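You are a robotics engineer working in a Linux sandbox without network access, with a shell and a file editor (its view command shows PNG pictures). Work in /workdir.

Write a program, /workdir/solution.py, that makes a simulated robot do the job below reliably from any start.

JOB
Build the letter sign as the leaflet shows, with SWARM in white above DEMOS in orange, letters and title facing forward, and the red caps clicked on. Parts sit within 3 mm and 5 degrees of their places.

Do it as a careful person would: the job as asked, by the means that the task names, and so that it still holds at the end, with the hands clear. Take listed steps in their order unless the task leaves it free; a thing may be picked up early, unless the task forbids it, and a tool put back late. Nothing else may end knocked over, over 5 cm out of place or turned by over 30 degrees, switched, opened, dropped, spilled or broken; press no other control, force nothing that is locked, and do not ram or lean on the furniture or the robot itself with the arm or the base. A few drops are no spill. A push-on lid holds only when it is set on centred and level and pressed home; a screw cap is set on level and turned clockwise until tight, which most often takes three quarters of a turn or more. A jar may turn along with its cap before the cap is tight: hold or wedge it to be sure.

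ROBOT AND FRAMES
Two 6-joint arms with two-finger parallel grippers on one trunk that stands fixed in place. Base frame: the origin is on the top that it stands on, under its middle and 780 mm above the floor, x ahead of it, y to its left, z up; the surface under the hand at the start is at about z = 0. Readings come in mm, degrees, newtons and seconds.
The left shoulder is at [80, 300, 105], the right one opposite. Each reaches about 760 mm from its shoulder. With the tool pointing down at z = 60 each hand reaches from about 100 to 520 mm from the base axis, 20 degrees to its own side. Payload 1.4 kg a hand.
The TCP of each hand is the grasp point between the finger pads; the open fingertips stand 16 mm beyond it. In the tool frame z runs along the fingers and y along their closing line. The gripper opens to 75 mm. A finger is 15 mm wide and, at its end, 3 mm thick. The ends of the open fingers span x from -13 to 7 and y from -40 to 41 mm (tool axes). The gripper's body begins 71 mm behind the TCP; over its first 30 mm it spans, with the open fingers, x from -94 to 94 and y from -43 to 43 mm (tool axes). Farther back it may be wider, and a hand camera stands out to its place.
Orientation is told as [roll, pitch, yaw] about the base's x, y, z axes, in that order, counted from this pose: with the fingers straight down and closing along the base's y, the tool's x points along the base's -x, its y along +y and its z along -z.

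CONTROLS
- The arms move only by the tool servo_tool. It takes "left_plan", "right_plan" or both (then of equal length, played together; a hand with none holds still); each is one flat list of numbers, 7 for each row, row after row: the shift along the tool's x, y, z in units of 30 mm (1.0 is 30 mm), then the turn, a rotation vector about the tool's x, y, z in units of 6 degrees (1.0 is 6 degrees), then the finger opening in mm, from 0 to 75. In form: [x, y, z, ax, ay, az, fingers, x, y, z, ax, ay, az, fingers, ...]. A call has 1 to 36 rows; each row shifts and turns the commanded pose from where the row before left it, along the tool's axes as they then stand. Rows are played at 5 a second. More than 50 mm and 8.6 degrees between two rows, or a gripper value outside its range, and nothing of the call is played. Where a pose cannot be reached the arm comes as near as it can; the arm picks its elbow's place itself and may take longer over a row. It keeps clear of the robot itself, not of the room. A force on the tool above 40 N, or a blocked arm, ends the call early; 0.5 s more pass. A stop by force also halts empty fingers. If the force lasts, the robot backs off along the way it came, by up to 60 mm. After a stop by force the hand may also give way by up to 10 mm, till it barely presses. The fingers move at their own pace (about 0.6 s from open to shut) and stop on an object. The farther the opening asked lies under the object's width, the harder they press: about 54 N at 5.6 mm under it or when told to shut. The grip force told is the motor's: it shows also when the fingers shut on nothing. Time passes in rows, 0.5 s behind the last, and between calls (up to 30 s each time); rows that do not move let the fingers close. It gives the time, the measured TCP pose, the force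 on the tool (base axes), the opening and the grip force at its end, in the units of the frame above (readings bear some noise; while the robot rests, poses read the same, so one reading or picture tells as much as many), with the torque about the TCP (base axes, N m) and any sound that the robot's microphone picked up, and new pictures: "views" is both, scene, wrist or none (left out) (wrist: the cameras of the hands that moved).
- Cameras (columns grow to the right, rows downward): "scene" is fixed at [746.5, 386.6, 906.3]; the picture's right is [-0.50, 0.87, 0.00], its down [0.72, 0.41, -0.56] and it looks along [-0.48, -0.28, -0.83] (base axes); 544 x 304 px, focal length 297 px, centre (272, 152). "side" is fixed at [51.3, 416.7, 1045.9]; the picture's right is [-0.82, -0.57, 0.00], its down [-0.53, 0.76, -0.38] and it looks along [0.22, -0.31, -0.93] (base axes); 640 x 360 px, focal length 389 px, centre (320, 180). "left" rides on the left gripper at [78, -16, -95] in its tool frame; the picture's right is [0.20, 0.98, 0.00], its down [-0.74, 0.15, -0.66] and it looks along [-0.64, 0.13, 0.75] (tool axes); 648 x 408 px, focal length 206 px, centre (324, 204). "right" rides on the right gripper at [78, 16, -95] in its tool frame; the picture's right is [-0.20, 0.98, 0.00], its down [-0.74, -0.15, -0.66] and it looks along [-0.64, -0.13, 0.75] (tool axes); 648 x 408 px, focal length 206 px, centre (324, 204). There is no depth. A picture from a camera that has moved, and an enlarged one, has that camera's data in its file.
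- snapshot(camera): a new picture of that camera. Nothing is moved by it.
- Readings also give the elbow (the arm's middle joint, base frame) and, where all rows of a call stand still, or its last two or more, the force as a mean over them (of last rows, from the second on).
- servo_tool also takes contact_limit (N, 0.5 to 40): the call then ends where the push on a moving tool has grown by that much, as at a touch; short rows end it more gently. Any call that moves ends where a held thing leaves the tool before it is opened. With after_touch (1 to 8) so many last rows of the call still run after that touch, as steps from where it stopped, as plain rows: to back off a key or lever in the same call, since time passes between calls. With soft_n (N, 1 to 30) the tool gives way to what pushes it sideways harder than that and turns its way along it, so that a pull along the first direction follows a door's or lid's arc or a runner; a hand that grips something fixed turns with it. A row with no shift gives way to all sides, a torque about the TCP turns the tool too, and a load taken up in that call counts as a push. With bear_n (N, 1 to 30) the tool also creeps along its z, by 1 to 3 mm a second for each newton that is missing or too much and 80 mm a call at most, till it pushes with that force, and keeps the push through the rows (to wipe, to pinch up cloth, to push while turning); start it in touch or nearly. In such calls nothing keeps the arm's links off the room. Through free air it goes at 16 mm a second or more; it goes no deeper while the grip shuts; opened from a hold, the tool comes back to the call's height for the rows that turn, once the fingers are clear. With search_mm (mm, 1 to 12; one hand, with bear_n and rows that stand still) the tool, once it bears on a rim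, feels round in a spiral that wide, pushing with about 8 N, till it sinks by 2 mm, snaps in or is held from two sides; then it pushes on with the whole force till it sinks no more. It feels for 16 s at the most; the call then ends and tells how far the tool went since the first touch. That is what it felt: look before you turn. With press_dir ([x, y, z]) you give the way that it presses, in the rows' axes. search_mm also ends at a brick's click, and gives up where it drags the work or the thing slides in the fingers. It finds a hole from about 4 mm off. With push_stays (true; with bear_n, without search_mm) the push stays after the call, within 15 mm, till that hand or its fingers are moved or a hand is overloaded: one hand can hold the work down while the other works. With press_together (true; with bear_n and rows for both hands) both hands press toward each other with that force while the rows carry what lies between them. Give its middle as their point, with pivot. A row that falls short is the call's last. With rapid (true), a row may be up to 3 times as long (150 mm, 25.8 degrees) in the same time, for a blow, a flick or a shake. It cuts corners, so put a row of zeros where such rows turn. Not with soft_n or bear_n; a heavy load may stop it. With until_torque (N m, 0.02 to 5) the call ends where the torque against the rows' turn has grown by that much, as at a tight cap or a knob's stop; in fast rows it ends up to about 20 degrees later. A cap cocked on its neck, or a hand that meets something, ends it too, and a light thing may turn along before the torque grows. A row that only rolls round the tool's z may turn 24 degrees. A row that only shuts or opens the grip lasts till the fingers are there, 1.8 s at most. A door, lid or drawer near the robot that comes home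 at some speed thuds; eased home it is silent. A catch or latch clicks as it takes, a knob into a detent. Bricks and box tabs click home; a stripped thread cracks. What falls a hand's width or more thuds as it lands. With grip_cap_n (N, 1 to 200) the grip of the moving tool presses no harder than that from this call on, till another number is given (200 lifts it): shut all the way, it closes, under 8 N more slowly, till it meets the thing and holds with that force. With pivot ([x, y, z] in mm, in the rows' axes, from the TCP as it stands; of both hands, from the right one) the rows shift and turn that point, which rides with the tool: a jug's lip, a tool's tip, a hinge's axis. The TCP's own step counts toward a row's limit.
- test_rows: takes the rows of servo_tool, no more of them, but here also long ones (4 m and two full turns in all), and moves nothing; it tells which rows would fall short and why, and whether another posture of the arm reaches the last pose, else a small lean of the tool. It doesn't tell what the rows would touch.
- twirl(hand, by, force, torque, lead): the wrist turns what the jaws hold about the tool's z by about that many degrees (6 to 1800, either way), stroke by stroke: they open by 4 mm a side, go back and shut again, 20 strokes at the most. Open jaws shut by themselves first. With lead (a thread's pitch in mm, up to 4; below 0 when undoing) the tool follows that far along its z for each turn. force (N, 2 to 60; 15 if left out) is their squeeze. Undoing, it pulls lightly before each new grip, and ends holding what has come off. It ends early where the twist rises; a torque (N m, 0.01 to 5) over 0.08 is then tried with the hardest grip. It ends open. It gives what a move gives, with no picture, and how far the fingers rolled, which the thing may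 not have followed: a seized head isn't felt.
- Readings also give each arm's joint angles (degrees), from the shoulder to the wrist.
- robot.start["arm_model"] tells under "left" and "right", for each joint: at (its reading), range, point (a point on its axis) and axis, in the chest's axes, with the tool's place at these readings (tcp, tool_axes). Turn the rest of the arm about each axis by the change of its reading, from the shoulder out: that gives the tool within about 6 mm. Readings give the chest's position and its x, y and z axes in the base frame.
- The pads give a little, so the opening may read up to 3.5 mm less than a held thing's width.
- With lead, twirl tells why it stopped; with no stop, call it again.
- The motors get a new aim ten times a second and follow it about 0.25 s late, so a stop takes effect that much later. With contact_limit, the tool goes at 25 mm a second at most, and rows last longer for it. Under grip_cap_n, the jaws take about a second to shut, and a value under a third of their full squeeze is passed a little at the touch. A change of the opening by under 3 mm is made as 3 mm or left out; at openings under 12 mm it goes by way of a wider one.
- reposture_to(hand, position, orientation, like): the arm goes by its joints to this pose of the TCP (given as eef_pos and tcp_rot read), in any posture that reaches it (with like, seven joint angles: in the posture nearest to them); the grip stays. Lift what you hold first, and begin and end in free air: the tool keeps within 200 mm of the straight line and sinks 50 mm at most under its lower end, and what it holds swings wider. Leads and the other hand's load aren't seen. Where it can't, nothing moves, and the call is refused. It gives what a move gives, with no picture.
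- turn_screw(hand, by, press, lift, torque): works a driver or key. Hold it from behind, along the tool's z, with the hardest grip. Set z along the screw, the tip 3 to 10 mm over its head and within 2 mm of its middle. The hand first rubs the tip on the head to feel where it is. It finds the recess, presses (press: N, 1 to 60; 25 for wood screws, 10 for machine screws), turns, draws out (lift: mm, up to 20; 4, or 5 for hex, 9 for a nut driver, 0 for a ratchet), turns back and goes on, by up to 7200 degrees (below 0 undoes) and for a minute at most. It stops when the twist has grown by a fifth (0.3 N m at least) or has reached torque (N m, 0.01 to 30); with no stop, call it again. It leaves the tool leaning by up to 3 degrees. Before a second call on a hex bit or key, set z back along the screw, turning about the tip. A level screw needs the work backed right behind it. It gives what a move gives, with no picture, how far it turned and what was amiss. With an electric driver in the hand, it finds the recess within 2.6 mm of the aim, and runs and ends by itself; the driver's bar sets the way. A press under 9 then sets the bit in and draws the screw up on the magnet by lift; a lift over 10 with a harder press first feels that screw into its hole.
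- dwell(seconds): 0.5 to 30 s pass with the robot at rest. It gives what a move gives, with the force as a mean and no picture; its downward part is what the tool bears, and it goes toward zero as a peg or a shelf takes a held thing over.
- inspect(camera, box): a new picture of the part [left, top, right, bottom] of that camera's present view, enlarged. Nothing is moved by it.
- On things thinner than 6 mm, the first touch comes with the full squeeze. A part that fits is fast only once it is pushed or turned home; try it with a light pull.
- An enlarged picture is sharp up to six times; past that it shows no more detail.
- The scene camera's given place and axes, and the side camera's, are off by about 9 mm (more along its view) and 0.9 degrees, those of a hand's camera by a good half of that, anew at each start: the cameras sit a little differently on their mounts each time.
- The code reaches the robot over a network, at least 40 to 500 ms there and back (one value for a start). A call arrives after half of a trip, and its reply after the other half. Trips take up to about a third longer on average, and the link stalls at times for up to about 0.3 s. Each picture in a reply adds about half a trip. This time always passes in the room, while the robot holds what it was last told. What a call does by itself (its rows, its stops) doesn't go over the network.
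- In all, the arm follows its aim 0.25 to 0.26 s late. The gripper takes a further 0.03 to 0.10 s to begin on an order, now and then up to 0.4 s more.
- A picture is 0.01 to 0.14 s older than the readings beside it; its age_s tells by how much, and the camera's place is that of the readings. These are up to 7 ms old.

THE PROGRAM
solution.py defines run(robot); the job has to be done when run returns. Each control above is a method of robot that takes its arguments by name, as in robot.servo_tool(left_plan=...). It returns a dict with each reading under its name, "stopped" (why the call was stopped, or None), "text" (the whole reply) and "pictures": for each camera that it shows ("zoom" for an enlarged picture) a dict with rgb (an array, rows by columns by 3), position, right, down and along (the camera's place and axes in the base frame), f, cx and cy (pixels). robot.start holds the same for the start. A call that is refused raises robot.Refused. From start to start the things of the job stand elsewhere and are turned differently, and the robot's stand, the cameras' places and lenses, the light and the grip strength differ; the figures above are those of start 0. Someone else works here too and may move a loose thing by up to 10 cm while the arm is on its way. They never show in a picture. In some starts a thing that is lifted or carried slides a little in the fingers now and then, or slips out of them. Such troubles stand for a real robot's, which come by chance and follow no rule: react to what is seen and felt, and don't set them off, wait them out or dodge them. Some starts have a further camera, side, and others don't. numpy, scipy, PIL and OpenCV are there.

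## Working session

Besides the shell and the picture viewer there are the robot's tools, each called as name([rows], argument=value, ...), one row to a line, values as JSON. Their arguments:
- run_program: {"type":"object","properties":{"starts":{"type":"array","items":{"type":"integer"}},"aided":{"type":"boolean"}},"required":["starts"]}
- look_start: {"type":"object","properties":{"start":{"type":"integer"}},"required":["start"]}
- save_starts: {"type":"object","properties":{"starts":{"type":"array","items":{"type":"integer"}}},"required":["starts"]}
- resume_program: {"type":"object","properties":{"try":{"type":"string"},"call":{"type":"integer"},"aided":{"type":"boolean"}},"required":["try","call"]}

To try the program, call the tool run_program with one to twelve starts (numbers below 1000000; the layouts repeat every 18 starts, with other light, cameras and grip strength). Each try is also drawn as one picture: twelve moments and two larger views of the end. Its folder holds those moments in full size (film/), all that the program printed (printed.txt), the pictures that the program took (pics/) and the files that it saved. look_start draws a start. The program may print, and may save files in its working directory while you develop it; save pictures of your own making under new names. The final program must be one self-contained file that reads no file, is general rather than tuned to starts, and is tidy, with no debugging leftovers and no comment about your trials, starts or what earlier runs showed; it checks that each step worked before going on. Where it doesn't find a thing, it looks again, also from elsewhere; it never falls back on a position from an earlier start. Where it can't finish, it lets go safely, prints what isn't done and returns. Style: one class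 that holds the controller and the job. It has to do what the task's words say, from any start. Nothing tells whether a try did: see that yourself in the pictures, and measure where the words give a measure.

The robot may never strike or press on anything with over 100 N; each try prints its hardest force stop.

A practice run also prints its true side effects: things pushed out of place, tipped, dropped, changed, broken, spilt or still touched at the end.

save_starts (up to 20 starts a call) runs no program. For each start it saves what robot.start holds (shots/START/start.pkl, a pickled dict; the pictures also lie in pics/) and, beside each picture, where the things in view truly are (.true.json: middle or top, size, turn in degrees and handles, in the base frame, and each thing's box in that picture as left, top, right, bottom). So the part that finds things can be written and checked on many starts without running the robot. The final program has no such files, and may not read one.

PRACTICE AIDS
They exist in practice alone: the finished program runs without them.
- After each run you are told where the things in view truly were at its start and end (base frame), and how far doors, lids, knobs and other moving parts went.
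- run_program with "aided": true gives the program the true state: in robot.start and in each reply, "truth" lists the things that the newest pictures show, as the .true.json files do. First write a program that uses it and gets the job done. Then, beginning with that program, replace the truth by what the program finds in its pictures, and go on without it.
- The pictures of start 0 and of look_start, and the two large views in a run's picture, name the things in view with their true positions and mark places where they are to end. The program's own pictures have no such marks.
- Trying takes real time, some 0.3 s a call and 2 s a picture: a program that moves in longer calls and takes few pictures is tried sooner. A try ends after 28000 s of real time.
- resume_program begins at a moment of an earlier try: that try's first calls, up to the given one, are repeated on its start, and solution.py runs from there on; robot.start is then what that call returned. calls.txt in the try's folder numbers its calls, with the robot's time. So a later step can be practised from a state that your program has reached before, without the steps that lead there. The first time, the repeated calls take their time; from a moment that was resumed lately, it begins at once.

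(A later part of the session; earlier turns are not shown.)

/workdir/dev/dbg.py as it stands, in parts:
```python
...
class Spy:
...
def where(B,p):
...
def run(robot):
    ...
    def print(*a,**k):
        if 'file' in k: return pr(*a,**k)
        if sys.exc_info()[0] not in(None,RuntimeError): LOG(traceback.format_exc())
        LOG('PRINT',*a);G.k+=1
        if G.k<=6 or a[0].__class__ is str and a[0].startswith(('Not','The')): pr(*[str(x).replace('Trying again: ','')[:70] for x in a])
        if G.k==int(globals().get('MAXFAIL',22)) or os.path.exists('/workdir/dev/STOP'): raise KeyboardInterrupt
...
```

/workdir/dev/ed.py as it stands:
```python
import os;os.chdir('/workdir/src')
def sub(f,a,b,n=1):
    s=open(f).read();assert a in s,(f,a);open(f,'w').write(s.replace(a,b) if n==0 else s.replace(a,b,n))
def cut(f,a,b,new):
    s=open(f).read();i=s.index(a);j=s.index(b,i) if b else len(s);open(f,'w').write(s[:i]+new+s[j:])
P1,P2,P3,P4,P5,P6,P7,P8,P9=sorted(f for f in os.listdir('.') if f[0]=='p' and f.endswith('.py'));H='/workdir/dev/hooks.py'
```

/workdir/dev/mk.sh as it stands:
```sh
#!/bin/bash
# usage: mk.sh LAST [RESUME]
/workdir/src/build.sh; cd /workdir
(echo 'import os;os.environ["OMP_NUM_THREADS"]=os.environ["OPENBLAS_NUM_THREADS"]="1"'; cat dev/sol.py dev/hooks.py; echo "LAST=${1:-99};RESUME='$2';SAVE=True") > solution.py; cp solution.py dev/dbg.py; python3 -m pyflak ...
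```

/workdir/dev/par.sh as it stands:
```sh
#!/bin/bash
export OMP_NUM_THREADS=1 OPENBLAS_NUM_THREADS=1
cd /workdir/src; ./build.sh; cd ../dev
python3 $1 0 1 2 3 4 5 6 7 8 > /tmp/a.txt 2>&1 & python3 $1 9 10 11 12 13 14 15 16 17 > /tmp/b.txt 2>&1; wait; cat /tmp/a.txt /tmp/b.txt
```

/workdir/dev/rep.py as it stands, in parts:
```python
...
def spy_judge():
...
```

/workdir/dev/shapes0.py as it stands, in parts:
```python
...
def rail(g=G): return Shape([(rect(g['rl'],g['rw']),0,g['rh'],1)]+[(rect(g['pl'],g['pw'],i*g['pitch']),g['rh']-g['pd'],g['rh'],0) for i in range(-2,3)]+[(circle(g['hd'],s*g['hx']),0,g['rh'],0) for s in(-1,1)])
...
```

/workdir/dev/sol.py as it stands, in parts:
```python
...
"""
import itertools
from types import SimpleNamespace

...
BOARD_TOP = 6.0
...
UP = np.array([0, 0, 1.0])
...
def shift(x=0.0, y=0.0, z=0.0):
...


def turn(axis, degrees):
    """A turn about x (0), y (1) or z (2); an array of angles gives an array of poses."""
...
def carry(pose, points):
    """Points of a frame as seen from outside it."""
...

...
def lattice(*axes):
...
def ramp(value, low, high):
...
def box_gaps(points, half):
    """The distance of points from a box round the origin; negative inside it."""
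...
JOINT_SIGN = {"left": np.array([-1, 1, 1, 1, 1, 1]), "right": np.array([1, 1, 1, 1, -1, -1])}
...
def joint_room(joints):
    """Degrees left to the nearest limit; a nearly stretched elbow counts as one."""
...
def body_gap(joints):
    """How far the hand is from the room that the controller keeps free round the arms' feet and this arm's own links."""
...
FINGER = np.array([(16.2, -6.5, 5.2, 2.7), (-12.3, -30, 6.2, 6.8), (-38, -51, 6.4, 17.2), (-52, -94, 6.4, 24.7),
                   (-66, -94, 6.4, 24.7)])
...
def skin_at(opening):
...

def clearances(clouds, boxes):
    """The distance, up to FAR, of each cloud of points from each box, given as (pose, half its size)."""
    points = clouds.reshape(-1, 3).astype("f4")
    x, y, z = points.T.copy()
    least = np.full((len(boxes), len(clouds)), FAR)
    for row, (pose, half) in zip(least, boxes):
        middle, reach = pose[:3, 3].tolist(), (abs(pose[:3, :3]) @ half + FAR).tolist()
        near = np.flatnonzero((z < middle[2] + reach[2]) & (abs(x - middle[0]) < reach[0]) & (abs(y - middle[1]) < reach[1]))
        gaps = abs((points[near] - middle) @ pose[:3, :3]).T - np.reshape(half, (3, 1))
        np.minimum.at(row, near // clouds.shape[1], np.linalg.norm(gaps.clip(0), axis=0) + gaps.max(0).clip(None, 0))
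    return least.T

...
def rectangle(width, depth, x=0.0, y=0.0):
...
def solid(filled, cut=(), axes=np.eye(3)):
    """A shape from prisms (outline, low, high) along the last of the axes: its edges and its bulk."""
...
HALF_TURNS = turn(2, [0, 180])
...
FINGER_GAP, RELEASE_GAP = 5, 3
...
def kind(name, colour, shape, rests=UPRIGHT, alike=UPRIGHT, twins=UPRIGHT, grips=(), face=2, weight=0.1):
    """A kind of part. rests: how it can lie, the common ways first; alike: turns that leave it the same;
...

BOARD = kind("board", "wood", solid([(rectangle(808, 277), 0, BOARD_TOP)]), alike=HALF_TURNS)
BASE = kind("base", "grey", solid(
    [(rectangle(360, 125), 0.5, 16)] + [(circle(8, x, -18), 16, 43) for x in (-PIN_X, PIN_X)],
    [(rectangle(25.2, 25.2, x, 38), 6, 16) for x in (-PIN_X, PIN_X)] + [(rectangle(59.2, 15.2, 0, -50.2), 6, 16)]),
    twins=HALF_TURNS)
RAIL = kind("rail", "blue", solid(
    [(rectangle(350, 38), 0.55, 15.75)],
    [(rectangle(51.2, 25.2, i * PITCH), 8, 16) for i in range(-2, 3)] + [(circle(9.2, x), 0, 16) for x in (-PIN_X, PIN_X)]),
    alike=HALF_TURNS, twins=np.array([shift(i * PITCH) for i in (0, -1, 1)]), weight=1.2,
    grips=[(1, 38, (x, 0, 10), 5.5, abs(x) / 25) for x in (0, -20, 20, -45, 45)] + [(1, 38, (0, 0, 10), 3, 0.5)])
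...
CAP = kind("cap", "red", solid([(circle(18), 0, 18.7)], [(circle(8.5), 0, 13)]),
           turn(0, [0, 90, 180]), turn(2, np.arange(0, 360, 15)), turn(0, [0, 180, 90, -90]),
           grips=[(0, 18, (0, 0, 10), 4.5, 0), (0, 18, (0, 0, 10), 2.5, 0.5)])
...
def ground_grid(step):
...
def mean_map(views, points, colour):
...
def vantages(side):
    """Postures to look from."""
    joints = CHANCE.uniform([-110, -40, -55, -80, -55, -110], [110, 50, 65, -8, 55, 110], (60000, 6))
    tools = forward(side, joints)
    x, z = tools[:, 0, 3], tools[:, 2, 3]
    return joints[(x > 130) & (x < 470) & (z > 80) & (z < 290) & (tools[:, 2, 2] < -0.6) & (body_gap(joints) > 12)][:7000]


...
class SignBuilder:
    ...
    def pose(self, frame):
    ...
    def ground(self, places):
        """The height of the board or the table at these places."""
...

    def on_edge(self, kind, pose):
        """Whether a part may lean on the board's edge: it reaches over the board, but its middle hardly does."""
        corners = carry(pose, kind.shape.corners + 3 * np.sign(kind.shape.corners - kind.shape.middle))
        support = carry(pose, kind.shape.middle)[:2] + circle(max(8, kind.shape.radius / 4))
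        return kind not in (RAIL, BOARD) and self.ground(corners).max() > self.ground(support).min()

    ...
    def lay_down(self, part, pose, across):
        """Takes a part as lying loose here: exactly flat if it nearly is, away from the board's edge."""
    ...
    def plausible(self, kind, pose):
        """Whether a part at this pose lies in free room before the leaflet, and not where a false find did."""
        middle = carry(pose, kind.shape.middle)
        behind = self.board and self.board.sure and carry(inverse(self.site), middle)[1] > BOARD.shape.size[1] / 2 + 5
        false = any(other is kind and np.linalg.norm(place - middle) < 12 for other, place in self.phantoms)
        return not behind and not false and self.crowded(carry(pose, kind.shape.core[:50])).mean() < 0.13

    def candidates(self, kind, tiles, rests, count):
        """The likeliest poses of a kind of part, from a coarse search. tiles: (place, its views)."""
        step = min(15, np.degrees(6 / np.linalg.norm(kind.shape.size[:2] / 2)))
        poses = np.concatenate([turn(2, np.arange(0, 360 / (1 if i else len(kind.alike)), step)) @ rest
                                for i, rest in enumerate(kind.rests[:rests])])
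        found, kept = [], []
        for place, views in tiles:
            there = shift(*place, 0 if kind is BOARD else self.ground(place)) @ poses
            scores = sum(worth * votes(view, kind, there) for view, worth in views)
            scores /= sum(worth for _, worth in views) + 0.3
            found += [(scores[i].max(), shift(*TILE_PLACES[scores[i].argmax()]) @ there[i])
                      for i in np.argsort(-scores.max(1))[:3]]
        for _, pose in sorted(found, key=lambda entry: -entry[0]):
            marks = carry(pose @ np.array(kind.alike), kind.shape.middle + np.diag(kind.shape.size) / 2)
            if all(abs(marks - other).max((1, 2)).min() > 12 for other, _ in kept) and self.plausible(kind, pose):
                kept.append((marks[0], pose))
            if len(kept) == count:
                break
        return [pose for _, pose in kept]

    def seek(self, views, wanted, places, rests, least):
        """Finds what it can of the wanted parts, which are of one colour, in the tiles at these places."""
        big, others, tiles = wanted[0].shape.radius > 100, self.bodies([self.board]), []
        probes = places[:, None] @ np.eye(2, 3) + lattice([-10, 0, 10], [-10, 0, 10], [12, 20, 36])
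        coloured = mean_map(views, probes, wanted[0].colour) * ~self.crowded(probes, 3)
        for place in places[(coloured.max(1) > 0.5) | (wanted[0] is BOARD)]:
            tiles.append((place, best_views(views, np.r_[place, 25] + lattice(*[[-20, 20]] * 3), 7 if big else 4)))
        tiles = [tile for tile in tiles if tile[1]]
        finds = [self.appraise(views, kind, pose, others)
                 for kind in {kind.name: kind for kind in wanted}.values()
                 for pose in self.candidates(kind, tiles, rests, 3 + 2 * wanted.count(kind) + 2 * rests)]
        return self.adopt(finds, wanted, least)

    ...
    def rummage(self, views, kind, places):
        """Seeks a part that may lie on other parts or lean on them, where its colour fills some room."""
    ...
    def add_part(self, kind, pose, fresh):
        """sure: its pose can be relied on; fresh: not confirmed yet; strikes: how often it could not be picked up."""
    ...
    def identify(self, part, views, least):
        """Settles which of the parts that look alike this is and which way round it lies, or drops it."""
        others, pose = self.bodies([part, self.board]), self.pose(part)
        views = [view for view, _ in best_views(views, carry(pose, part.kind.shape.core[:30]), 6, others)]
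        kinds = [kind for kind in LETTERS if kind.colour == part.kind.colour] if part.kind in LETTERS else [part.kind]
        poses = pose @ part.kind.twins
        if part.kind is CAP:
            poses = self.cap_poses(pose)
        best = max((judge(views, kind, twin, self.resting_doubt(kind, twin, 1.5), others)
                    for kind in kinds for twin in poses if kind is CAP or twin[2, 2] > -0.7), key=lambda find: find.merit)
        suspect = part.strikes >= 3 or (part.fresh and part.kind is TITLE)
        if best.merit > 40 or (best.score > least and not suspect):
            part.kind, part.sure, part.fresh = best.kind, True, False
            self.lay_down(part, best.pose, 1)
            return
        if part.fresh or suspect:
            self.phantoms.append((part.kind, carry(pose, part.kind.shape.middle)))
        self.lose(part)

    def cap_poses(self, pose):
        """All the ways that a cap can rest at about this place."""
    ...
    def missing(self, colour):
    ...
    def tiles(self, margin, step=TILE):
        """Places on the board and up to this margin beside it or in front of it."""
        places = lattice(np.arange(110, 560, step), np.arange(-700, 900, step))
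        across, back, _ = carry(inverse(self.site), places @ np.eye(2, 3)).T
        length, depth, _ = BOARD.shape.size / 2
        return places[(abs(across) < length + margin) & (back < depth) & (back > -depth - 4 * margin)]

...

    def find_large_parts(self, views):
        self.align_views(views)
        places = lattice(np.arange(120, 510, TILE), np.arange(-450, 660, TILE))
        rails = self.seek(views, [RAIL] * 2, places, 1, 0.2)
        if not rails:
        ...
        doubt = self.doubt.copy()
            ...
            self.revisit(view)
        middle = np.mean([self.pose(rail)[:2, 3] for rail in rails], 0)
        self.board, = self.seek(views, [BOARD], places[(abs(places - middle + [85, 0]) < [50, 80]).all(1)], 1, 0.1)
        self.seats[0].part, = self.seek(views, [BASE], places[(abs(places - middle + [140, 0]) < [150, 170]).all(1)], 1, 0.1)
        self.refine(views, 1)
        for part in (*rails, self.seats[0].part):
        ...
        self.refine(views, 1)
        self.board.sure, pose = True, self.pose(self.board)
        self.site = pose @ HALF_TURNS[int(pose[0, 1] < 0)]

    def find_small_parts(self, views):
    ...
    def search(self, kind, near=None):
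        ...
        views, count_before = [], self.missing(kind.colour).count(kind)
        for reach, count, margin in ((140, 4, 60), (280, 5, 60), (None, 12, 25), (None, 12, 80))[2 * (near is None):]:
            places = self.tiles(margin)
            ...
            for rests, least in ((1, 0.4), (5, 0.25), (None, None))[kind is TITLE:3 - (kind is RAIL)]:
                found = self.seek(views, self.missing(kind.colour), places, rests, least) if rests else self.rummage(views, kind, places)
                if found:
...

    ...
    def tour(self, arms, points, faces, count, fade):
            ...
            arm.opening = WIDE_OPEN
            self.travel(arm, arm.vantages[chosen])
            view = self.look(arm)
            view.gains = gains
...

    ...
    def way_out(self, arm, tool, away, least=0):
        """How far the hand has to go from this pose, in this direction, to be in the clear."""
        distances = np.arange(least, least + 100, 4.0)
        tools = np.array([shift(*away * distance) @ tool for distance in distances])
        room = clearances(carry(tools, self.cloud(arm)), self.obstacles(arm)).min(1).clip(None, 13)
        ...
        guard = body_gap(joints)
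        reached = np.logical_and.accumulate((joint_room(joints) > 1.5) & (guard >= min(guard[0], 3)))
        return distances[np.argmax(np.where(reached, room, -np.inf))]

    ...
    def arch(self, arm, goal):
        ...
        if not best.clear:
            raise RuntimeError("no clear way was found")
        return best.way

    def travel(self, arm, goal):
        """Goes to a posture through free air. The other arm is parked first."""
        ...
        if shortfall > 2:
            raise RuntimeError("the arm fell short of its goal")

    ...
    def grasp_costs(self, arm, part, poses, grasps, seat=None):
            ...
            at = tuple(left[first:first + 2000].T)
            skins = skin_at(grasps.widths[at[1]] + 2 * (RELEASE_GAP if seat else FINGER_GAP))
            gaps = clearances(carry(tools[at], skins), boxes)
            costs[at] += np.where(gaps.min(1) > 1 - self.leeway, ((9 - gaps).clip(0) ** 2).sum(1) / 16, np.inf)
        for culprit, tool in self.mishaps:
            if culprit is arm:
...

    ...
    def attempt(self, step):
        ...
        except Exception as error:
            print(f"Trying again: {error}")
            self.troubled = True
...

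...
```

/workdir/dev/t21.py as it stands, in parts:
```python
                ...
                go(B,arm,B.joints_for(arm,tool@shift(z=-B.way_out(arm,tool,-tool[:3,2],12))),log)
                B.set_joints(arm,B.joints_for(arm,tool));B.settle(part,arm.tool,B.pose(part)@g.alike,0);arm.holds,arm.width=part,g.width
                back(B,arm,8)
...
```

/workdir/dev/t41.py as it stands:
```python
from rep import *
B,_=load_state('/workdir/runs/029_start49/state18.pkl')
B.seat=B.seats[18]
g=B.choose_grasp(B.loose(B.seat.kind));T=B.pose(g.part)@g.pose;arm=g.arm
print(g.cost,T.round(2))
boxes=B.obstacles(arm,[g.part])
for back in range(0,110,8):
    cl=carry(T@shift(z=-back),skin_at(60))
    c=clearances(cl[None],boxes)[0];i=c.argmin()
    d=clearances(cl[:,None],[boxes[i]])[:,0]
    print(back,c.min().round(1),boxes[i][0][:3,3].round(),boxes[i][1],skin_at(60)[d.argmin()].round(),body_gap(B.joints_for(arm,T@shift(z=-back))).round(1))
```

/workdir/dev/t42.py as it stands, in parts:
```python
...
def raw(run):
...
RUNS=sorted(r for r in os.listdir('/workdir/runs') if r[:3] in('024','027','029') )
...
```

View /workdir/v/a.png

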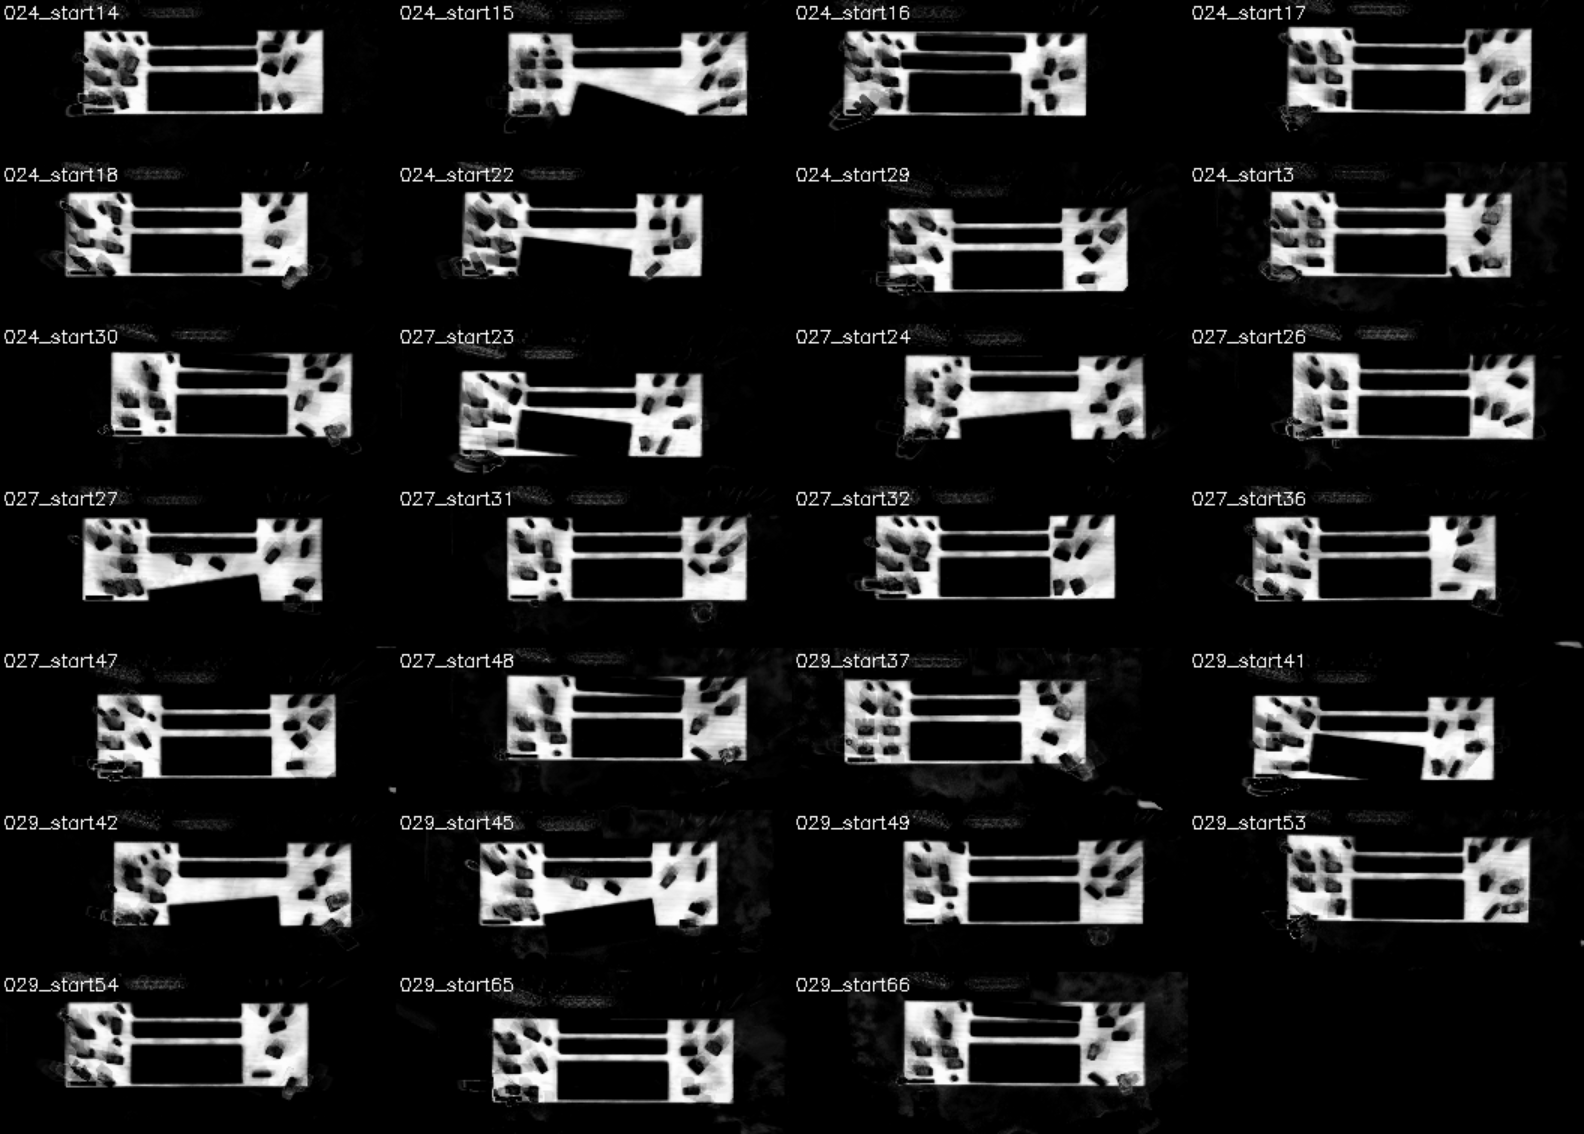

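```bash
cd /workdir/dev; cat > e_.py <<'EOF'
from ed import *
sub(P6,'''    def find_large_parts(self, views):
''','''    def find_board(self, views):
        """The board is where a rectangle of its size holds the most wood."""
        grid, offsets = ground_grid(4), lattice(*[np.arange(-440, 441, 4)] * 2, [0.0]).reshape(221, 221, 3)
        wood, yaws = mean_map(views, grid + [0, 0, BOARD_TOP], "wood").astype("f4"), turn(2, np.arange(-120, -60))
        outlines = [(box_gaps(offsets @ yaw[:3, :3], BOARD.shape.size / 2) < 0).astype("f4") for yaw in yaws]
        sums = np.array([cv2.filter2D(wood, -1, outline, borderType=cv2.BORDER_CONSTANT) for outline in outlines])
        yaw, row, column = np.unravel_index(sums.argmax(), sums.shape)
        self.board = self.add_part(BOARD, np.eye(4), fresh=False)
        self.site = shift(*grid[row, column]) @ yaws[yaw]
        self.lay_down(self.board, self.site, 2.5)

    def find_large_parts(self, views):
''')
sub(P6,'''        middle = np.mean([self.pose(rail)[:2, 3] for rail in rails], 0)
        self.board, = self.seek(views, [BOARD], places[(abs(places - middle + [85, 0]) < [50, 80]).all(1)], 1, 0.1)
        self.seats[0].part, = self.seek(views, [BASE], places[(abs(places - middle + [140, 0]) < [150, 170]).all(1)], 1, 0.1)
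''','''        self.find_board(views)
        places = places[(abs(places - self.site[:2, 3] + [55, 0]) < [150, 170]).all(1)]
        self.seats[0].part, = self.seek(views, [BASE], places, 1, 0.1)
''')
sub(P6,'''        self.board.sure, pose = True, self.pose(self.board)
        self.site = pose @ HALF_TURNS[int(pose[0, 1] < 0)]
''','''        self.site = self.pose(self.board)
''')
sub(P6,"behind = self.board and self.board.sure and carry(","behind = self.board and carry(")
sub(P6,"there = shift(*place, 0 if kind is BOARD else self.ground(place)) @ poses","there = shift(*place, self.ground(place)) @ poses")
sub(P6,"for place in places[(coloured.max(1) > 0.5) | (wanted[0] is BOARD)]:","for place in places[coloured.max(1) > 0.5]:")
sub(P2,"solid([(rectangle(808, 277), 0, BOARD_TOP)]), alike=HALF_TURNS)","solid([(rectangle(808, 277), 0, BOARD_TOP)]))")
EOF
python3 e_.py; ./mk.sh 99; cat > t43.py <<'EOF'
from t42 import *
J=spy_judge()
for run in RUNS[int(sys.argv[1])::2]:
    B,views=raw(run);J.clear();t=time.time()
    f=B.find_board
    def fb(v): f(v);fb.p=where(B,B.board)
    B.find_board=fb
    B.find_large_parts(views)
    def top(k):
        L=sorted([x for x in J if x.kind is k],key=lambda x:-x.score);out=[]
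        for x in L:
            if all(np.linalg.norm((x.pose-y.pose)[:2,3])>15 for y in out): out.append(x)
        return ' '.join(f'{x.score:.2f}' for x in out[:4])
    print(run,fb.p,'->',where(B,B.board),where(B,B.seats[0].part),'| base',top(BASE),'| rail',top(RAIL),f'{time.time()-t:.0f}s',flush=True)
EOF
python3 t43.py 0 > /tmp/a.txt 2>&1 & python3 t43.py 1 > /tmp/b.txt 2>&1; wait; sort /tmp/a.txt /tmp/b.txt
```

```text
024_start14 board@[356  80   3] yaw-90 tilt0 -> board@[357  82   3] yaw-90 tilt0 base@[287  79  28] yaw-90 tilt0 | base 0.59 0.19 0.17 0.15 | rail 0.69 0.65 0.51 0.51 7s
024_start15 board@[352 -12   3] yaw-90 tilt0 -> board@[352 -12   3] yaw-90 tilt0 base@[205 -14  27] yaw-106 tilt3 | base 0.56 0.15 0.10 0.07 | rail 0.58 0.51 0.44 0.43 6s
024_start16 board@[352 180   3] yaw-91 tilt0 -> board@[353 182   3] yaw-90 tilt0 base@[283 179  28] yaw-90 tilt0 | base 0.64 0.22 0.22 0.14 | rail 0.69 0.66 0.51 0.51 7s
024_start17 board@[360  20   3] yaw-91 tilt0 -> board@[361  18   3] yaw-91 tilt0 base@[292  19  28] yaw-91 tilt0 | base 0.62 0.21 0.15 | rail 0.67 0.58 0.49 0.47 7s
024_start18 board@[356 132   3] yaw-91 tilt0 -> board@[357 137   3] yaw-90 tilt0 base@[287 133  28] yaw-90 tilt0 | base 0.66 0.25 0.18 0.16 | rail 0.70 0.65 0.52 0.50 7s
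024_start22 board@[356 136   3] yaw-91 tilt0 -> board@[357 140   3] yaw-91 tilt0 base@[258 159  28] yaw-97 tilt0 | base 0.62 0.20 0.18 0.15 | rail 0.72 0.61 0.52 0.51 7s
024_start29 board@[304  40   3] yaw-90 tilt0 -> board@[304  41   3] yaw-90 tilt0 base@[234  38  28] yaw-90 tilt0 | base 0.60 0.18 0.14 0.14 | rail 0.71 0.69 0.52 0.51 7s
024_start3 board@[352  80   3] yaw-91 tilt0 -> board@[355  82   3] yaw-90 tilt0 base@[285  81  28] yaw-90 tilt0 | base 0.65 0.22 0.20 0.19 | rail 0.69 0.60 0.48 0.47 7s
024_start30 board@[360 -16   3] yaw-90 tilt0 -> board@[361 -16   3] yaw-90 tilt0 base@[291 -15  28] yaw-90 tilt0 | base 0.66 0.18 0.13 | rail 0.69 0.66 0.50 0.49 7s
027_start23 board@[296 140   3] yaw-91 tilt0 -> board@[297 143   3] yaw-91 tilt0 base@[222 160  28] yaw-97 tilt0 | base 0.58 0.21 0.16 0.13 | rail 0.67 0.66 0.51 0.50 7s
027_start24 board@[352 -20   3] yaw-91 tilt0 -> board@[353 -20   3] yaw-90 tilt0 base@[227   9  27] yaw95 tilt2 | base 0.65 0.16 0.11 0.10 | rail 0.62 0.58 0.45 0.45 6s
027_start26 board@[352   4   3] yaw-91 tilt0 -> board@[356   3   3] yaw-90 tilt0 base@[286   4  28] yaw-90 tilt0 | base 0.59 0.23 0.16 0.10 | rail 0.64 0.58 0.46 0.45 6s
027_start27 board@[352  84   3] yaw-90 tilt0 -> board@[353  85   3] yaw-90 tilt0 base@[209  72  27] yaw99 tilt3 | base 0.65 0.17 0.17 0.09 | rail 0.70 0.69 0.50 0.50 6s
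027_start31 board@[352 -12   3] yaw-90 tilt0 -> board@[355 -14   3] yaw-90 tilt0 base@[285 -13  28] yaw-90 tilt0 | base 0.57 0.14 0.13 0.12 | rail 0.58 0.54 0.43 0.43 6s
027_start32 board@[356  80   3] yaw-90 tilt0 -> board@[359  83   3] yaw-90 tilt0 base@[289  80  28] yaw-90 tilt0 | base 0.64 0.24 0.20 0.19 | rail 0.67 0.66 0.49 0.49 6s
027_start36 board@[356 136   3] yaw-90 tilt0 -> board@[356 137   3] yaw-90 tilt0 base@[286 134  28] yaw-90 tilt0 | base 0.62 0.17 0.15 0.14 | rail 0.69 0.64 0.52 0.50 6s
027_start47 board@[304  36   3] yaw-90 tilt0 -> board@[304  39   3] yaw-90 tilt0 base@[234  35  28] yaw-90 tilt0 | base 0.65 0.19 0.13 0.13 | rail 0.73 0.70 0.51 0.50 7s
027_start48 board@[360 -12   3] yaw-91 tilt0 -> board@[362 -15   3] yaw-90 tilt0 base@[292 -13  28] yaw-90 tilt0 | base 0.63 0.22 0.16 0.16 | rail 0.69 0.68 0.50 0.49 7s
029_start37 board@[348 180   3] yaw-91 tilt0 -> board@[351 181   3] yaw-90 tilt0 base@[282 178  28] yaw-90 tilt0 | base 0.57 0.16 0.15 0.13 | rail 0.65 0.57 0.47 0.45 6s
029_start41 board@[296 140   3] yaw-91 tilt0 -> board@[298 142   3] yaw-90 tilt0 base@[223 159  28] yaw-97 tilt0 | base 0.65 0.21 0.17 0.13 | rail 0.78 0.74 0.55 0.54 6s
029_start42 board@[352 -16   3] yaw-91 tilt0 -> board@[351 -15   3] yaw-90 tilt0 base@[226  10  27] yaw95 tilt3 | base 0.62 0.20 0.17 0.15 | rail 0.67 0.64 0.49 0.48 7s
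029_start45 board@[352  84   3] yaw-90 tilt0 -> board@[352  87   3] yaw-90 tilt0 base@[208  74  27] yaw99 tilt3 | base 0.60 0.16 0.12 0.12 | rail 0.62 0.62 0.46 0.45 6s
029_start49 board@[356 -16   3] yaw-90 tilt0 -> board@[356 -16   3] yaw-90 tilt0 base@[286 -15  28] yaw-90 tilt0 | base 0.60 0.15 0.12 0.11 | rail 0.64 0.60 0.47 0.47 7s
029_start53 board@[364  24   3] yaw-91 tilt0 -> board@[366  23   3] yaw-91 tilt0 base@[296  23  28] yaw-91 tilt0 | base 0.65 0.21 0.15 0.14 | rail 0.73 0.68 0.51 0.51 7s
029_start54 board@[352 132   3] yaw-91 tilt0 -> board@[355 135   3] yaw-90 tilt0 base@[285 132  28] yaw-90 tilt0 | base 0.62 0.22 0.21 0.21 | rail 0.69 0.66 0.52 0.51 7s
029_start65 board@[300  36   3] yaw-91 tilt0 -> board@[301  33   3] yaw-90 tilt0 base@[231  35  28] yaw-90 tilt0 | base 0.64 0.17 0.14 0.10 | rail 0.71 0.67 0.51 0.50 7s
029_start66 board@[356 -16   3] yaw-91 tilt0 -> board@[358 -18   3] yaw-90 tilt0 base@[288 -17  28] yaw-90 tilt0 | base 0.67 0.23 0.15 0.13 | rail 0.64 0.59 0.48 0.45 7s
```

```bash
cd /workdir/runs; for r in 020* 022* 024* 027* 029*; do echo "$r: $(grep PRINT $r/log.txt | sed 's/.*PRINT //;s/Trying again: //' | cut -c1-46 | uniq -c | sed 's/^ *1 //;s/^ *//' | head -7 | tr '\n' ';')"; done; python3 - <<'EOF'
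import glob,cv2,numpy as np
d='/workdir/runs/029_start54/'
fs=sorted(glob.glob(d+'pics/*zoom*.png'),key=lambda f:int(f.split('/')[-1].split('_')[0]))
import re
L=open(d+'log.txt').read();n=int(re.findall(r'see#(\d+)',L.split('SEARCH riser')[0])[-1]);print(n)
ims=[cv2.resize(cv2.imread(fs[k-1]),(648,408)) for k in range(n+1,n+7)]
cv2.imwrite('/workdir/v/a.png',np.vstack([np.hstack(ims[i:i+3]) for i in (0,3)]))
EOF
```

```text
020_start0: the fingers met something beside the rail;7 the fingers met something beside the cap;
020_start1: the rail slipped out of the fingers;2 the lower right cap does not go in;the white M slipped out of the fingers;The sign is built.;
020_start2: the lower left cap does not go in;the lower right cap does not go in;2 the fingers met something beside the cap;the white A slipped out of the fingers;The sign is built.;
020_start3: the upper right cap does not go in;2 the white S does not go in;5 something is under the white S;
020_start4: the cap slipped out of the fingers;The sign is built.;
020_start7: The sign is built.;
020_start8: The sign is built.;
020_start9: no clear way was found;The sign is built.;
022_start0: the title slipped out of the fingers;SHRT_MAX && dst.rows < SHRT_MAX && src.cols <;
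022_start10: The sign is built.;
022_start11: 6 no grasp on the title leads to its seat;it found no way there; nothing moved;the arm fell short of its goal;
022_start12: the cap slipped out of the fingers;something is under the cap;6 there is no place to put the cap;
022_start13: the fingers met something beside the orange O;the arm fell short of its goal;no clear way was found;The sign is built.;
022_start17: the title is not where it was;7 no grasp on the title leads to its seat;
022_start5: no clear way was found;The sign is built.;
022_start6: the white W has slid in the fingers;The sign is built.;
024_start14: 10 no clear way was found;the lower left cap does not go in;the fingers met something beside the white S;
024_start15: 2 no clear way was found;The sign is built.;
024_start16: no clear way was found;The sign is built.;
024_start17: The sign is built.;
024_start18: 2 the arm fell short of its goal;the white S is not where it was;no clear way was found;The sign is built.;
024_start22: The sign is built.;
024_start29: the title was not gripped;2 the title is not where it was;4 the fingers met something beside the title;2 no clear way was found;3 the arm fell short of its goal;
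024_start3: The sign is built.;
024_start30: the arm fell short of its goal;the cap is not where it was;the white W has slid in the fingers;the fingers met something beside the white R;2 the arm fell short of its goal;The sign is built.;
027_start23: 6 the upper rail does not go in;7 no rail is in sight;the arm fell short of its goal;6 no rail is in sight;Not done: lower rail, lower left cap, upper le;
027_start24: The sign is built.;
027_start26: the white S is not where it was;The sign is built.;
027_start27: The sign is built.;
027_start31: the orange D has slid in the fingers;stopped in row 14 (right hand): the force on t;stopped in row 15 (right hand): the force on t;the orange O has slid in the fingers;The sign is built.;
027_start32: The sign is built.;
027_start36: the white S is not where it was;The sign is built.;
027_start47: 2 no grasp on the title leads to its seat;the title is not where it was;10 no grasp on the title leads to its seat;Not done: title, left riser, right riser, uppe;
027_start48: the fingers met something beside the white R;The sign is built.;
029_start37: the upper rail does not go in;the orange O has slid in the fingers;The sign is built.;
029_start41: the fingers met something beside the title;the rail slipped out of the fingers;the lower right cap does not go in;the cap is not where it was;4 no cap is in sight;the arm fell short of its goal;5 no cap is in sight;
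029_start42: 2 no riser is in sight;no cap is in sight;no riser is in sight;12 max() iterable argument is empty;Not done: left riser, right riser, upper rail,;
029_start45: The sign is built.;
029_start49: the cap is not where it was;the fingers met something beside the white S;5 stopped in row 9 (right hand): the force on th;stopped in row 9 (right hand): the arm was blo;7 stopped in row 9 (right hand): the force on th;Not done: orange O, orange S;
029_start53: The sign is built.;
029_start54: the riser slipped out of the fingers;3 no riser is in sight;the arm fell short of its goal;no riser is in sight;the arm fell short of its goal;5 no riser is in sight;the arm fell short of its goal;
029_start65: 3 no grasp on the title leads to its seat;the title has slid in the fingers;The sign is built.;
029_start66: the orange S slipped out of the fingers;The sign is built.;
92
```

View /workdir/v/a.png

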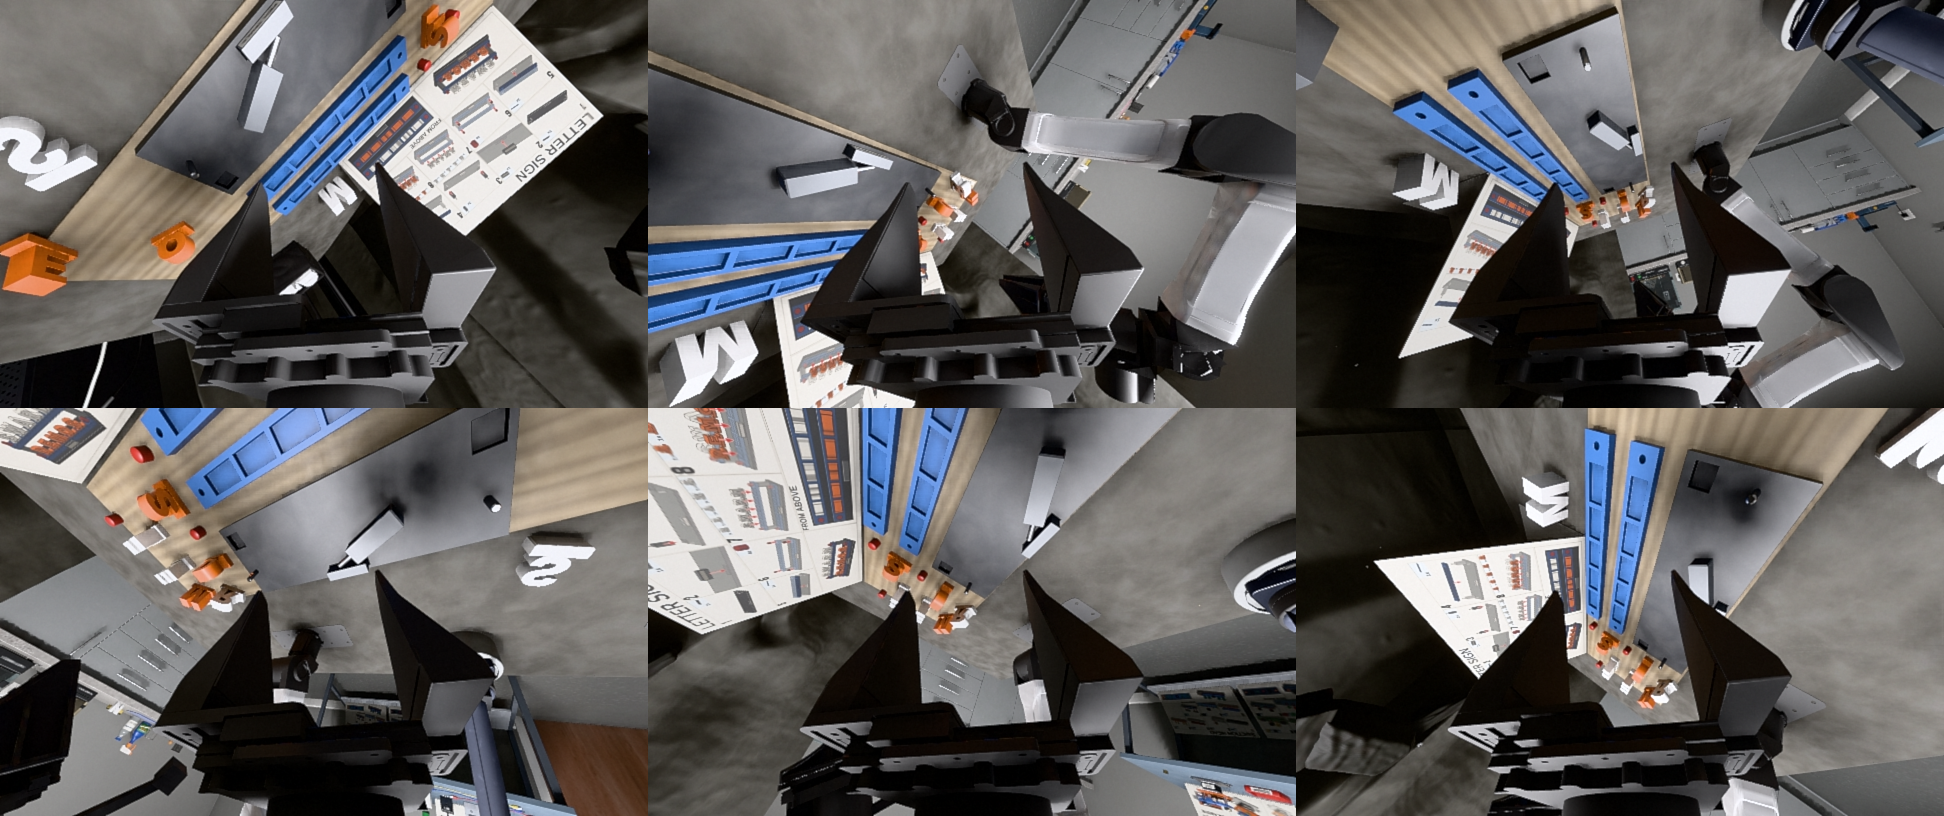

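```bash
cd /workdir/runs; for r in 027* 029*; do grep -B3 -A0 "fell short" $r/log.txt | grep -E "REJOIN|travel" | sed "s/^/$r /" | cut -c1-170; done; grep -n "fell short" 029_start54/log.txt; sed -n 1,400p 029_start54/calls.txt | tail -3 | cut -c1-300; awk 'NR>=566 && NR<=570' 029_start54/calls.txt | cut -c1-600
```

```text
027_start23 [920 1325s]  travel left [-71 -27  21 -12  16  70] [118 117 193] err [-0.4  0.2 -0.7  0.6 -0.   0.2]
027_start23 [922 1328s]  REJOIN [30.6 55.6 -6.1 -7.4 -4.5 17.1]
029_start41 [906 1334s]  travel right [ 63  28 -35 -11   4 105] [302 103 192] err [ 0.1  0.1  0.2 -0.1  0.2  0.1]
029_start41 [908 1337s]  travel right [ 58  -3   3 -39  12  70] [278  35 219] err [-0.2  0.8 -0.9  0.5  0.2  0.3]
029_start41 [910 1342s]  REJOIN [ 1.6  2.4  0.7  1.1 -3.7  3.7]
029_start41 [1408 2183s]  travel right [27 -3  2 -9  6 83] [ 327 -192  189] err [ 0.2 -0.1  0.4 -0.2 -0.1 -0.4]
029_start41 [1410 2186s]  travel right [ 58  -3   3 -39  12  70] [276  34 220] err [ 0.2  0.2 -0.5  0.3 -0.1 -0. ]
029_start41 [1412 2190s]  REJOIN [-0.6  4.3 -3.7  3.5  0.3  5. ]
029_start54 [563 917s]  travel right [ 54  16 -15 -12 -11 103] [356 -38 189] err [-0.3  0.1 -0.2  0.3 -0.1  0.3]
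029_start54 [565 920s]  travel right [ 93  35 -38 -19 -26 104] [160 192 197] err [-0.2 -0.2  0.6 -0.   0.   0.3]
029_start54 [567 921s]  REJOIN [-70.2 -61.3  59.9  -7.   33.7 -63.9]
029_start54 [668 1089s]  travel right [ 63  28 -35 -11   4 105] [304  92 195] err [-0.1 -0.2  0.7 -0.6  0.1  0. ]
029_start54 [670 1092s]  travel right [ 54  16 -15 -12 -11 103] [355 -37 188] err [-0.  -0.2  0.5 -0.3  0.   0. ]
029_start54 [672 1094s]  REJOIN [ 1.1  2.8 -2.1  5.4  0.8  1.3]
029_start54 [1218 2087s]  travel right [ 63  28 -35 -11   4 105] [304  94 197] err [-0.1  0.4 -0.7  0.2  0.2 -0. ]
029_start54 [1220 2089s]  travel right [ 93  35 -38 -19 -26 104] [164 191 200] err [-0.9 -0.1 -0.7  1.   1.1 -0.1]
029_start54 [1222 2090s]  REJOIN [-37.5 -19.2  24.6   5.6  15.1  -0.3]
355:[568 922s] PRINT Trying again: the arm fell short of its goal
416:[673 1095s] PRINT Trying again: the arm fell short of its goal
726:[1223 2091s] PRINT Trying again: the arm fell short of its goal
398 620.8 s inspect
399 623.1 s servo_tool
400 623.2 s inspect
566 920.2 s inspect
567 921.4 s servo_tool
568 922.2 s reposture_to
569 924.5 s servo_tool
570 924.5 s inspect
```

```bash
cd /workdir/dev; cat > e_.py <<'EOF'
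from ed import *
# wake
sub(P1,'''def clearances(clouds, boxes):''','''def wake_at(opening):
    """Points that the hand's widest part passes as it comes in along its fingers."""
    wake = lattice([-94, -60, -25, 6], [-1, 1], np.arange(-78, -165, -12.0))
    return wake + wake * [0, 1, 0] * (np.asarray(opening)[..., None, None] / 2 + FINGER[-1, 3] - 1)


def clearances(clouds, boxes):''')
sub(P8,'''            skins = skin_at(grasps.widths[at[1]] + 2 * (RELEASE_GAP if seat else FINGER_GAP))
            gaps = clearances(carry(tools[at], skins), boxes)
            costs[at] += np.where(gaps.min(1) > 1 - self.leeway, ((9 - gaps).clip(0) ** 2).sum(1) / 16, np.inf)
''','''            openings = grasps.widths[at[1]] + 2 * (RELEASE_GAP if seat else FINGER_GAP)
            gaps = clearances(carry(tools[at], skin_at(openings)), boxes)
            costs[at] += np.where(gaps.min(1) > 1 - self.leeway, ((9 - gaps).clip(0) ** 2).sum(1) / 16, np.inf)
            costs[at] += 12 * ramp(clearances(carry(tools[at], wake_at(openings)), boxes).min(1), 8, 0) ** 2
''')
sub(P7,'''        distances = np.arange(least, least + 100, 4.0)
''','''        distances = np.arange(least, least + 100, 4.0)
''')
sub(P7,'''        reached = np.logical_and.accumulate((joint_room(joints) > 1.5) & (guard >= min(guard[0], 3)))
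''','''        free = (joint_room(joints) > 1.5) & (guard >= min(guard[0], 3)) & (room >= min(room[0] - 1.5, 4))
        reached = np.logical_and.accumulate(free)
''')
sub(P7,'raise RuntimeError("no clear way was found")','raise LookupError("no clear way was found")')
sub(P7,'raise RuntimeError("the arm fell short of its goal")','raise LookupError("the arm fell short of its goal")')
sub(P6,'''            self.travel(arm, arm.vantages[chosen])
''','''            with contextlib.suppress(LookupError):
                self.travel(arm, arm.vantages[chosen])
''')
sub(P1,"import itertools\n","import contextlib\nimport itertools\n")
sub(P4,'''    x, z = tools[:, 0, 3], tools[:, 2, 3]
    return joints[(x > 130) & (x < 470) & (z > 80) & (z < 290) & (tools[:, 2, 2] < -0.6) & (body_gap(joints) > 12)][:7000]''',
'''    x, z, inward = tools[:, 0, 3], tools[:, 2, 3], joints[:, 0] * JOINT_SIGN[side][0]
    near = (x > np.where(inward < 0, 40, 130)) & (x < 470) & (z > 80) & (z < 290)
    return joints[near & (inward < 70) & (tools[:, 2, 2] < -0.6) & (body_gap(joints) > 12)][:8000]''')
# tops
sub(P6,'''    def on_edge(self, kind, pose):''','''    def tops(self, places, raised):
        """The points where a part can lie at these places: on the ground and, if raised, on the base or a rail."""
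        points = [np.c_[places, self.ground(places)]]
        for part in self.parts:
            if raised and part.kind in (BASE, RAIL):
                middle, half = part.kind.shape.boxes[0]
                pose = self.pose(part) @ middle
                over = places[(abs((places - pose[:2, 3]) @ pose[:2, :2]) < half[:2] + 12).all(1)]
                points.append(np.c_[over, np.full(len(over), pose[2, 3] + half[2])])
        return np.vstack(points)

    def on_edge(self, kind, pose):''')
sub(P6,"there = shift(*place, self.ground(place)) @ poses","there = shift(*place) @ poses")
sub(P6,'''    def seek(self, views, wanted, places, rests, least):''','''    def seek(self, views, wanted, places, rests, least, raised=False):''')
sub(P6,'''        probes = places[:, None] @ np.eye(2, 3) + lattice([-10, 0, 10], [-10, 0, 10], [12, 20, 36])
''','''        places = self.tops(places, raised)
        probes = places[:, None] + lattice([-10, 0, 10], [-10, 0, 10], [7, 14, 30])
''')
sub(P6,"np.r_[place, 25] + lattice(*[[-20, 20]] * 3)","place + 20 * UP + lattice(*[[-20, 20]] * 3)")
sub(P6,"found = self.seek(views, self.missing(kind.colour), places, rests, least) if rests else self.rummage(views, kind, places)",
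"found = (self.seek(views, self.missing(kind.colour), places, rests, least, rests > 1) if rests\n                         else self.rummage(views, kind, places))")
sub(P6,'''        places = lattice(np.arange(110, 560, step), np.arange(-700, 900, step))
''','''        places = lattice(np.arange(135 - margin, 560, step), np.arange(-700, 900, step))
''')
sub(P6,"((140, 4, 60), (280, 5, 60), (None, 12, 25), (None, 12, 80))","((140, 5, 100), (280, 5, 100), (None, 12, 25), (None, 14, 100))")
sub(P6,'''                    for kind in kinds for twin in poses if kind is CAP or twin[2, 2] > -0.7), key=lambda find: find.merit)''',
'''                    for kind in kinds for twin in poses), key=lambda find: find.merit)''')
sub(P6,'''        poses = pose @ part.kind.twins
        if part.kind is CAP:
            poses = self.cap_poses(pose)
''','''        twins = [twin for twin in pose @ part.kind.twins[1:] if twin[2, 2] > -0.7]
        poses = self.cap_poses(pose) if part.kind is CAP else [pose, *twins]
''')
sub(H,"not in(None,RuntimeError)","not in(None,RuntimeError,LookupError)")
EOF
python3 e_.py; ./mk.sh 99; grep -n "JOINT_SIGN\b" sol.py | head; grep -n "def cap_poses" -A6 sol.py; python3 t41.py | head -8; time ./par.sh t21.py
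```

```text
128:JOINT_SIGN = {"left": np.array([-1, 1, 1, 1, 1, 1]), "right": np.array([1, 1, 1, 1, -1, -1])}
222:    told = told * JOINT_SIGN[side]
820:    x, z, inward = tools[:, 0, 3], tools[:, 2, 3], joints[:, 0] * JOINT_SIGN[side][0]
1215:    def cap_poses(self, pose):
1216-        """All the ways that a cap can rest at about this place."""
1217-        middle = carry(pose, CAP.shape.middle)
1218-        there = shift(*middle[:2], self.ground(middle))
1219-        return [pose, there, there @ CAP.rests[2], *(there @ turn(2, np.arange(0, 360, 30)) @ CAP.rests[1])]
1220-
1221-    def missing(self, colour):
26.463828090210725 [[  -0.96   -0.14   -0.23  195.42]
 [  -0.13    0.99   -0.03 -260.57]
 [   0.23   -0.     -0.97   27.36]
 [   0.      0.      0.      1.  ]]
0 3.8 [  75. -299.    0.] (44, 44, 140) [ 93.  10. -82.] 3.6
8 5.7 [  75. -299.    0.] (44, 44, 140) [ 93.  10. -82.] 6.3
16 8.6 [  75. -299.    0.] (44, 44, 140) [ 93.  19. -82.] 9.1
24 7.8 [325. -14.  90.] [175.   19.    7.6] [-94.  55. -66.] 11.9
Traceback (most recent call last):
  File "/workdir/dev/t21.py", line 31, in <module>
    pl=B.choose_place(arm);t2=B.tool_for(arm,pl)
  File "/workdir/dev/sol.py", line 1779, in choose_place
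    places = self.places(arm.holds, detours)[0] + (self.last_places(arm) if detours else [])
                                                   ~~~~~~~~~~~~~~~~^^^^^
  File "/workdir/dev/sol.py", line 1772, in last_places
    for pose in [arm.holds.origin, *tools @ arm.holds.step @ arm.holds.error]]
                 ^^^^^^^^^^^^^^^^
AttributeError: 'Record' object has no attribute 'origin'
Traceback (most recent call last):
  File "/workdir/dev/t21.py", line 31, in <module>
    pl=B.choose_place(arm);t2=B.tool_for(arm,pl)
  File "/workdir/dev/sol.py", line 1779, in choose_place
    places = self.places(arm.holds, detours)[0] + (self.last_places(arm) if detours else [])
                                                   ~~~~~~~~~~~~~~~~^^^^^
  File "/workdir/dev/sol.py", line 1772, in last_places
    for pose in [arm.holds.origin, *tools @ arm.holds.step @ arm.holds.error]]
                 ^^^^^^^^^^^^^^^^
AttributeError: 'Record' object has no attribute 'origin'
real	0m16.355s
user	0m17.761s
sys	0m1.136s
```

```bash
cd /workdir/dev; cat > e_.py <<'EOF'
from ed import *
sub(P6,'''        there = shift(*middle[:2], self.ground(middle))
        return [pose, there,''','''        there = shift(*min(self.tops(middle[None, :2], True), key=lambda top: abs(top[2] + 9 - middle[2])))
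        return [pose, there,''')
EOF
python3 e_.py; ./mk.sh 99; sed -i 's/B.settle(part,arm.tool,B.pose(part)@g.alike,0);arm.holds/part.origin=B.pose(part)@g.alike;B.settle(part,arm.tool,part.origin,0);arm.holds/' t21.py t12.py; time ./par.sh t21.py
```

```text
0 32s S:l22@188,547 l13/35>42@165,560 l1 | arches 54 iters mean 12.0 hard []
1 9s  | arches 50 iters mean 9.0 hard []
2 11s  | arches 54 iters mean 12.0 hard []
3 10s  | arches 54 iters mean 11.0 hard []
4 15s  | arches 56 iters mean 12.0 hard []
5 11s  | arches 50 iters mean 15.0 hard []
6 18s  | arches 54 iters mean 6.0 hard []
7 11s  | arches 54 iters mean 10.0 hard []
8 77s cap:!e Dl5@135,-70 !e Rl5@120,80 l18/30>48@405,5 r1 | arches 56 iters mean 12.0 hard [(84, 13, 13, 80)]
9 33s cap:l23@305,447 l17/30>48@300,455 l5 | arches 52 iters mean 7.0 hard []
10 25s  | arches 60 iters mean 12.0 hard []
11 243s tit:!e Er5@120,20 !e Sr6@105,95 r20/36>42@105,-85 l2 cap:!e Ml5@105,-85 !e Wl6@360,65 !e Sl5@105,-145 !e Ml6@360,-10 l33/27>48@330,401 l19/36>42@360,-85 r2 | arches 69 iters mean 11.0 hard [(32, 0, 0, 15)]
12 50s R:!e Ml6@120,-70 l24/19>19@390,308 l13/41>36@120,80 r1 | arches 62 iters mean 10.0 hard []
13 34s O:r25@345,-343 r13/41>36@135,-70 r1^ | arches 58 iters mean 10.0 hard [(7, 1, 2, 121)]
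14 17s  | arches 56 iters mean 13.0 hard [(82, 13, 13, 47)]
15 8s  | arches 50 iters mean 12.0 hard []
16 8s  | arches 42 iters mean 11.0 hard []
17 9s  | arches 52 iters mean 11.0 hard []
real	7m11.733s
user	9m52.002s
sys	0m33.212s
```

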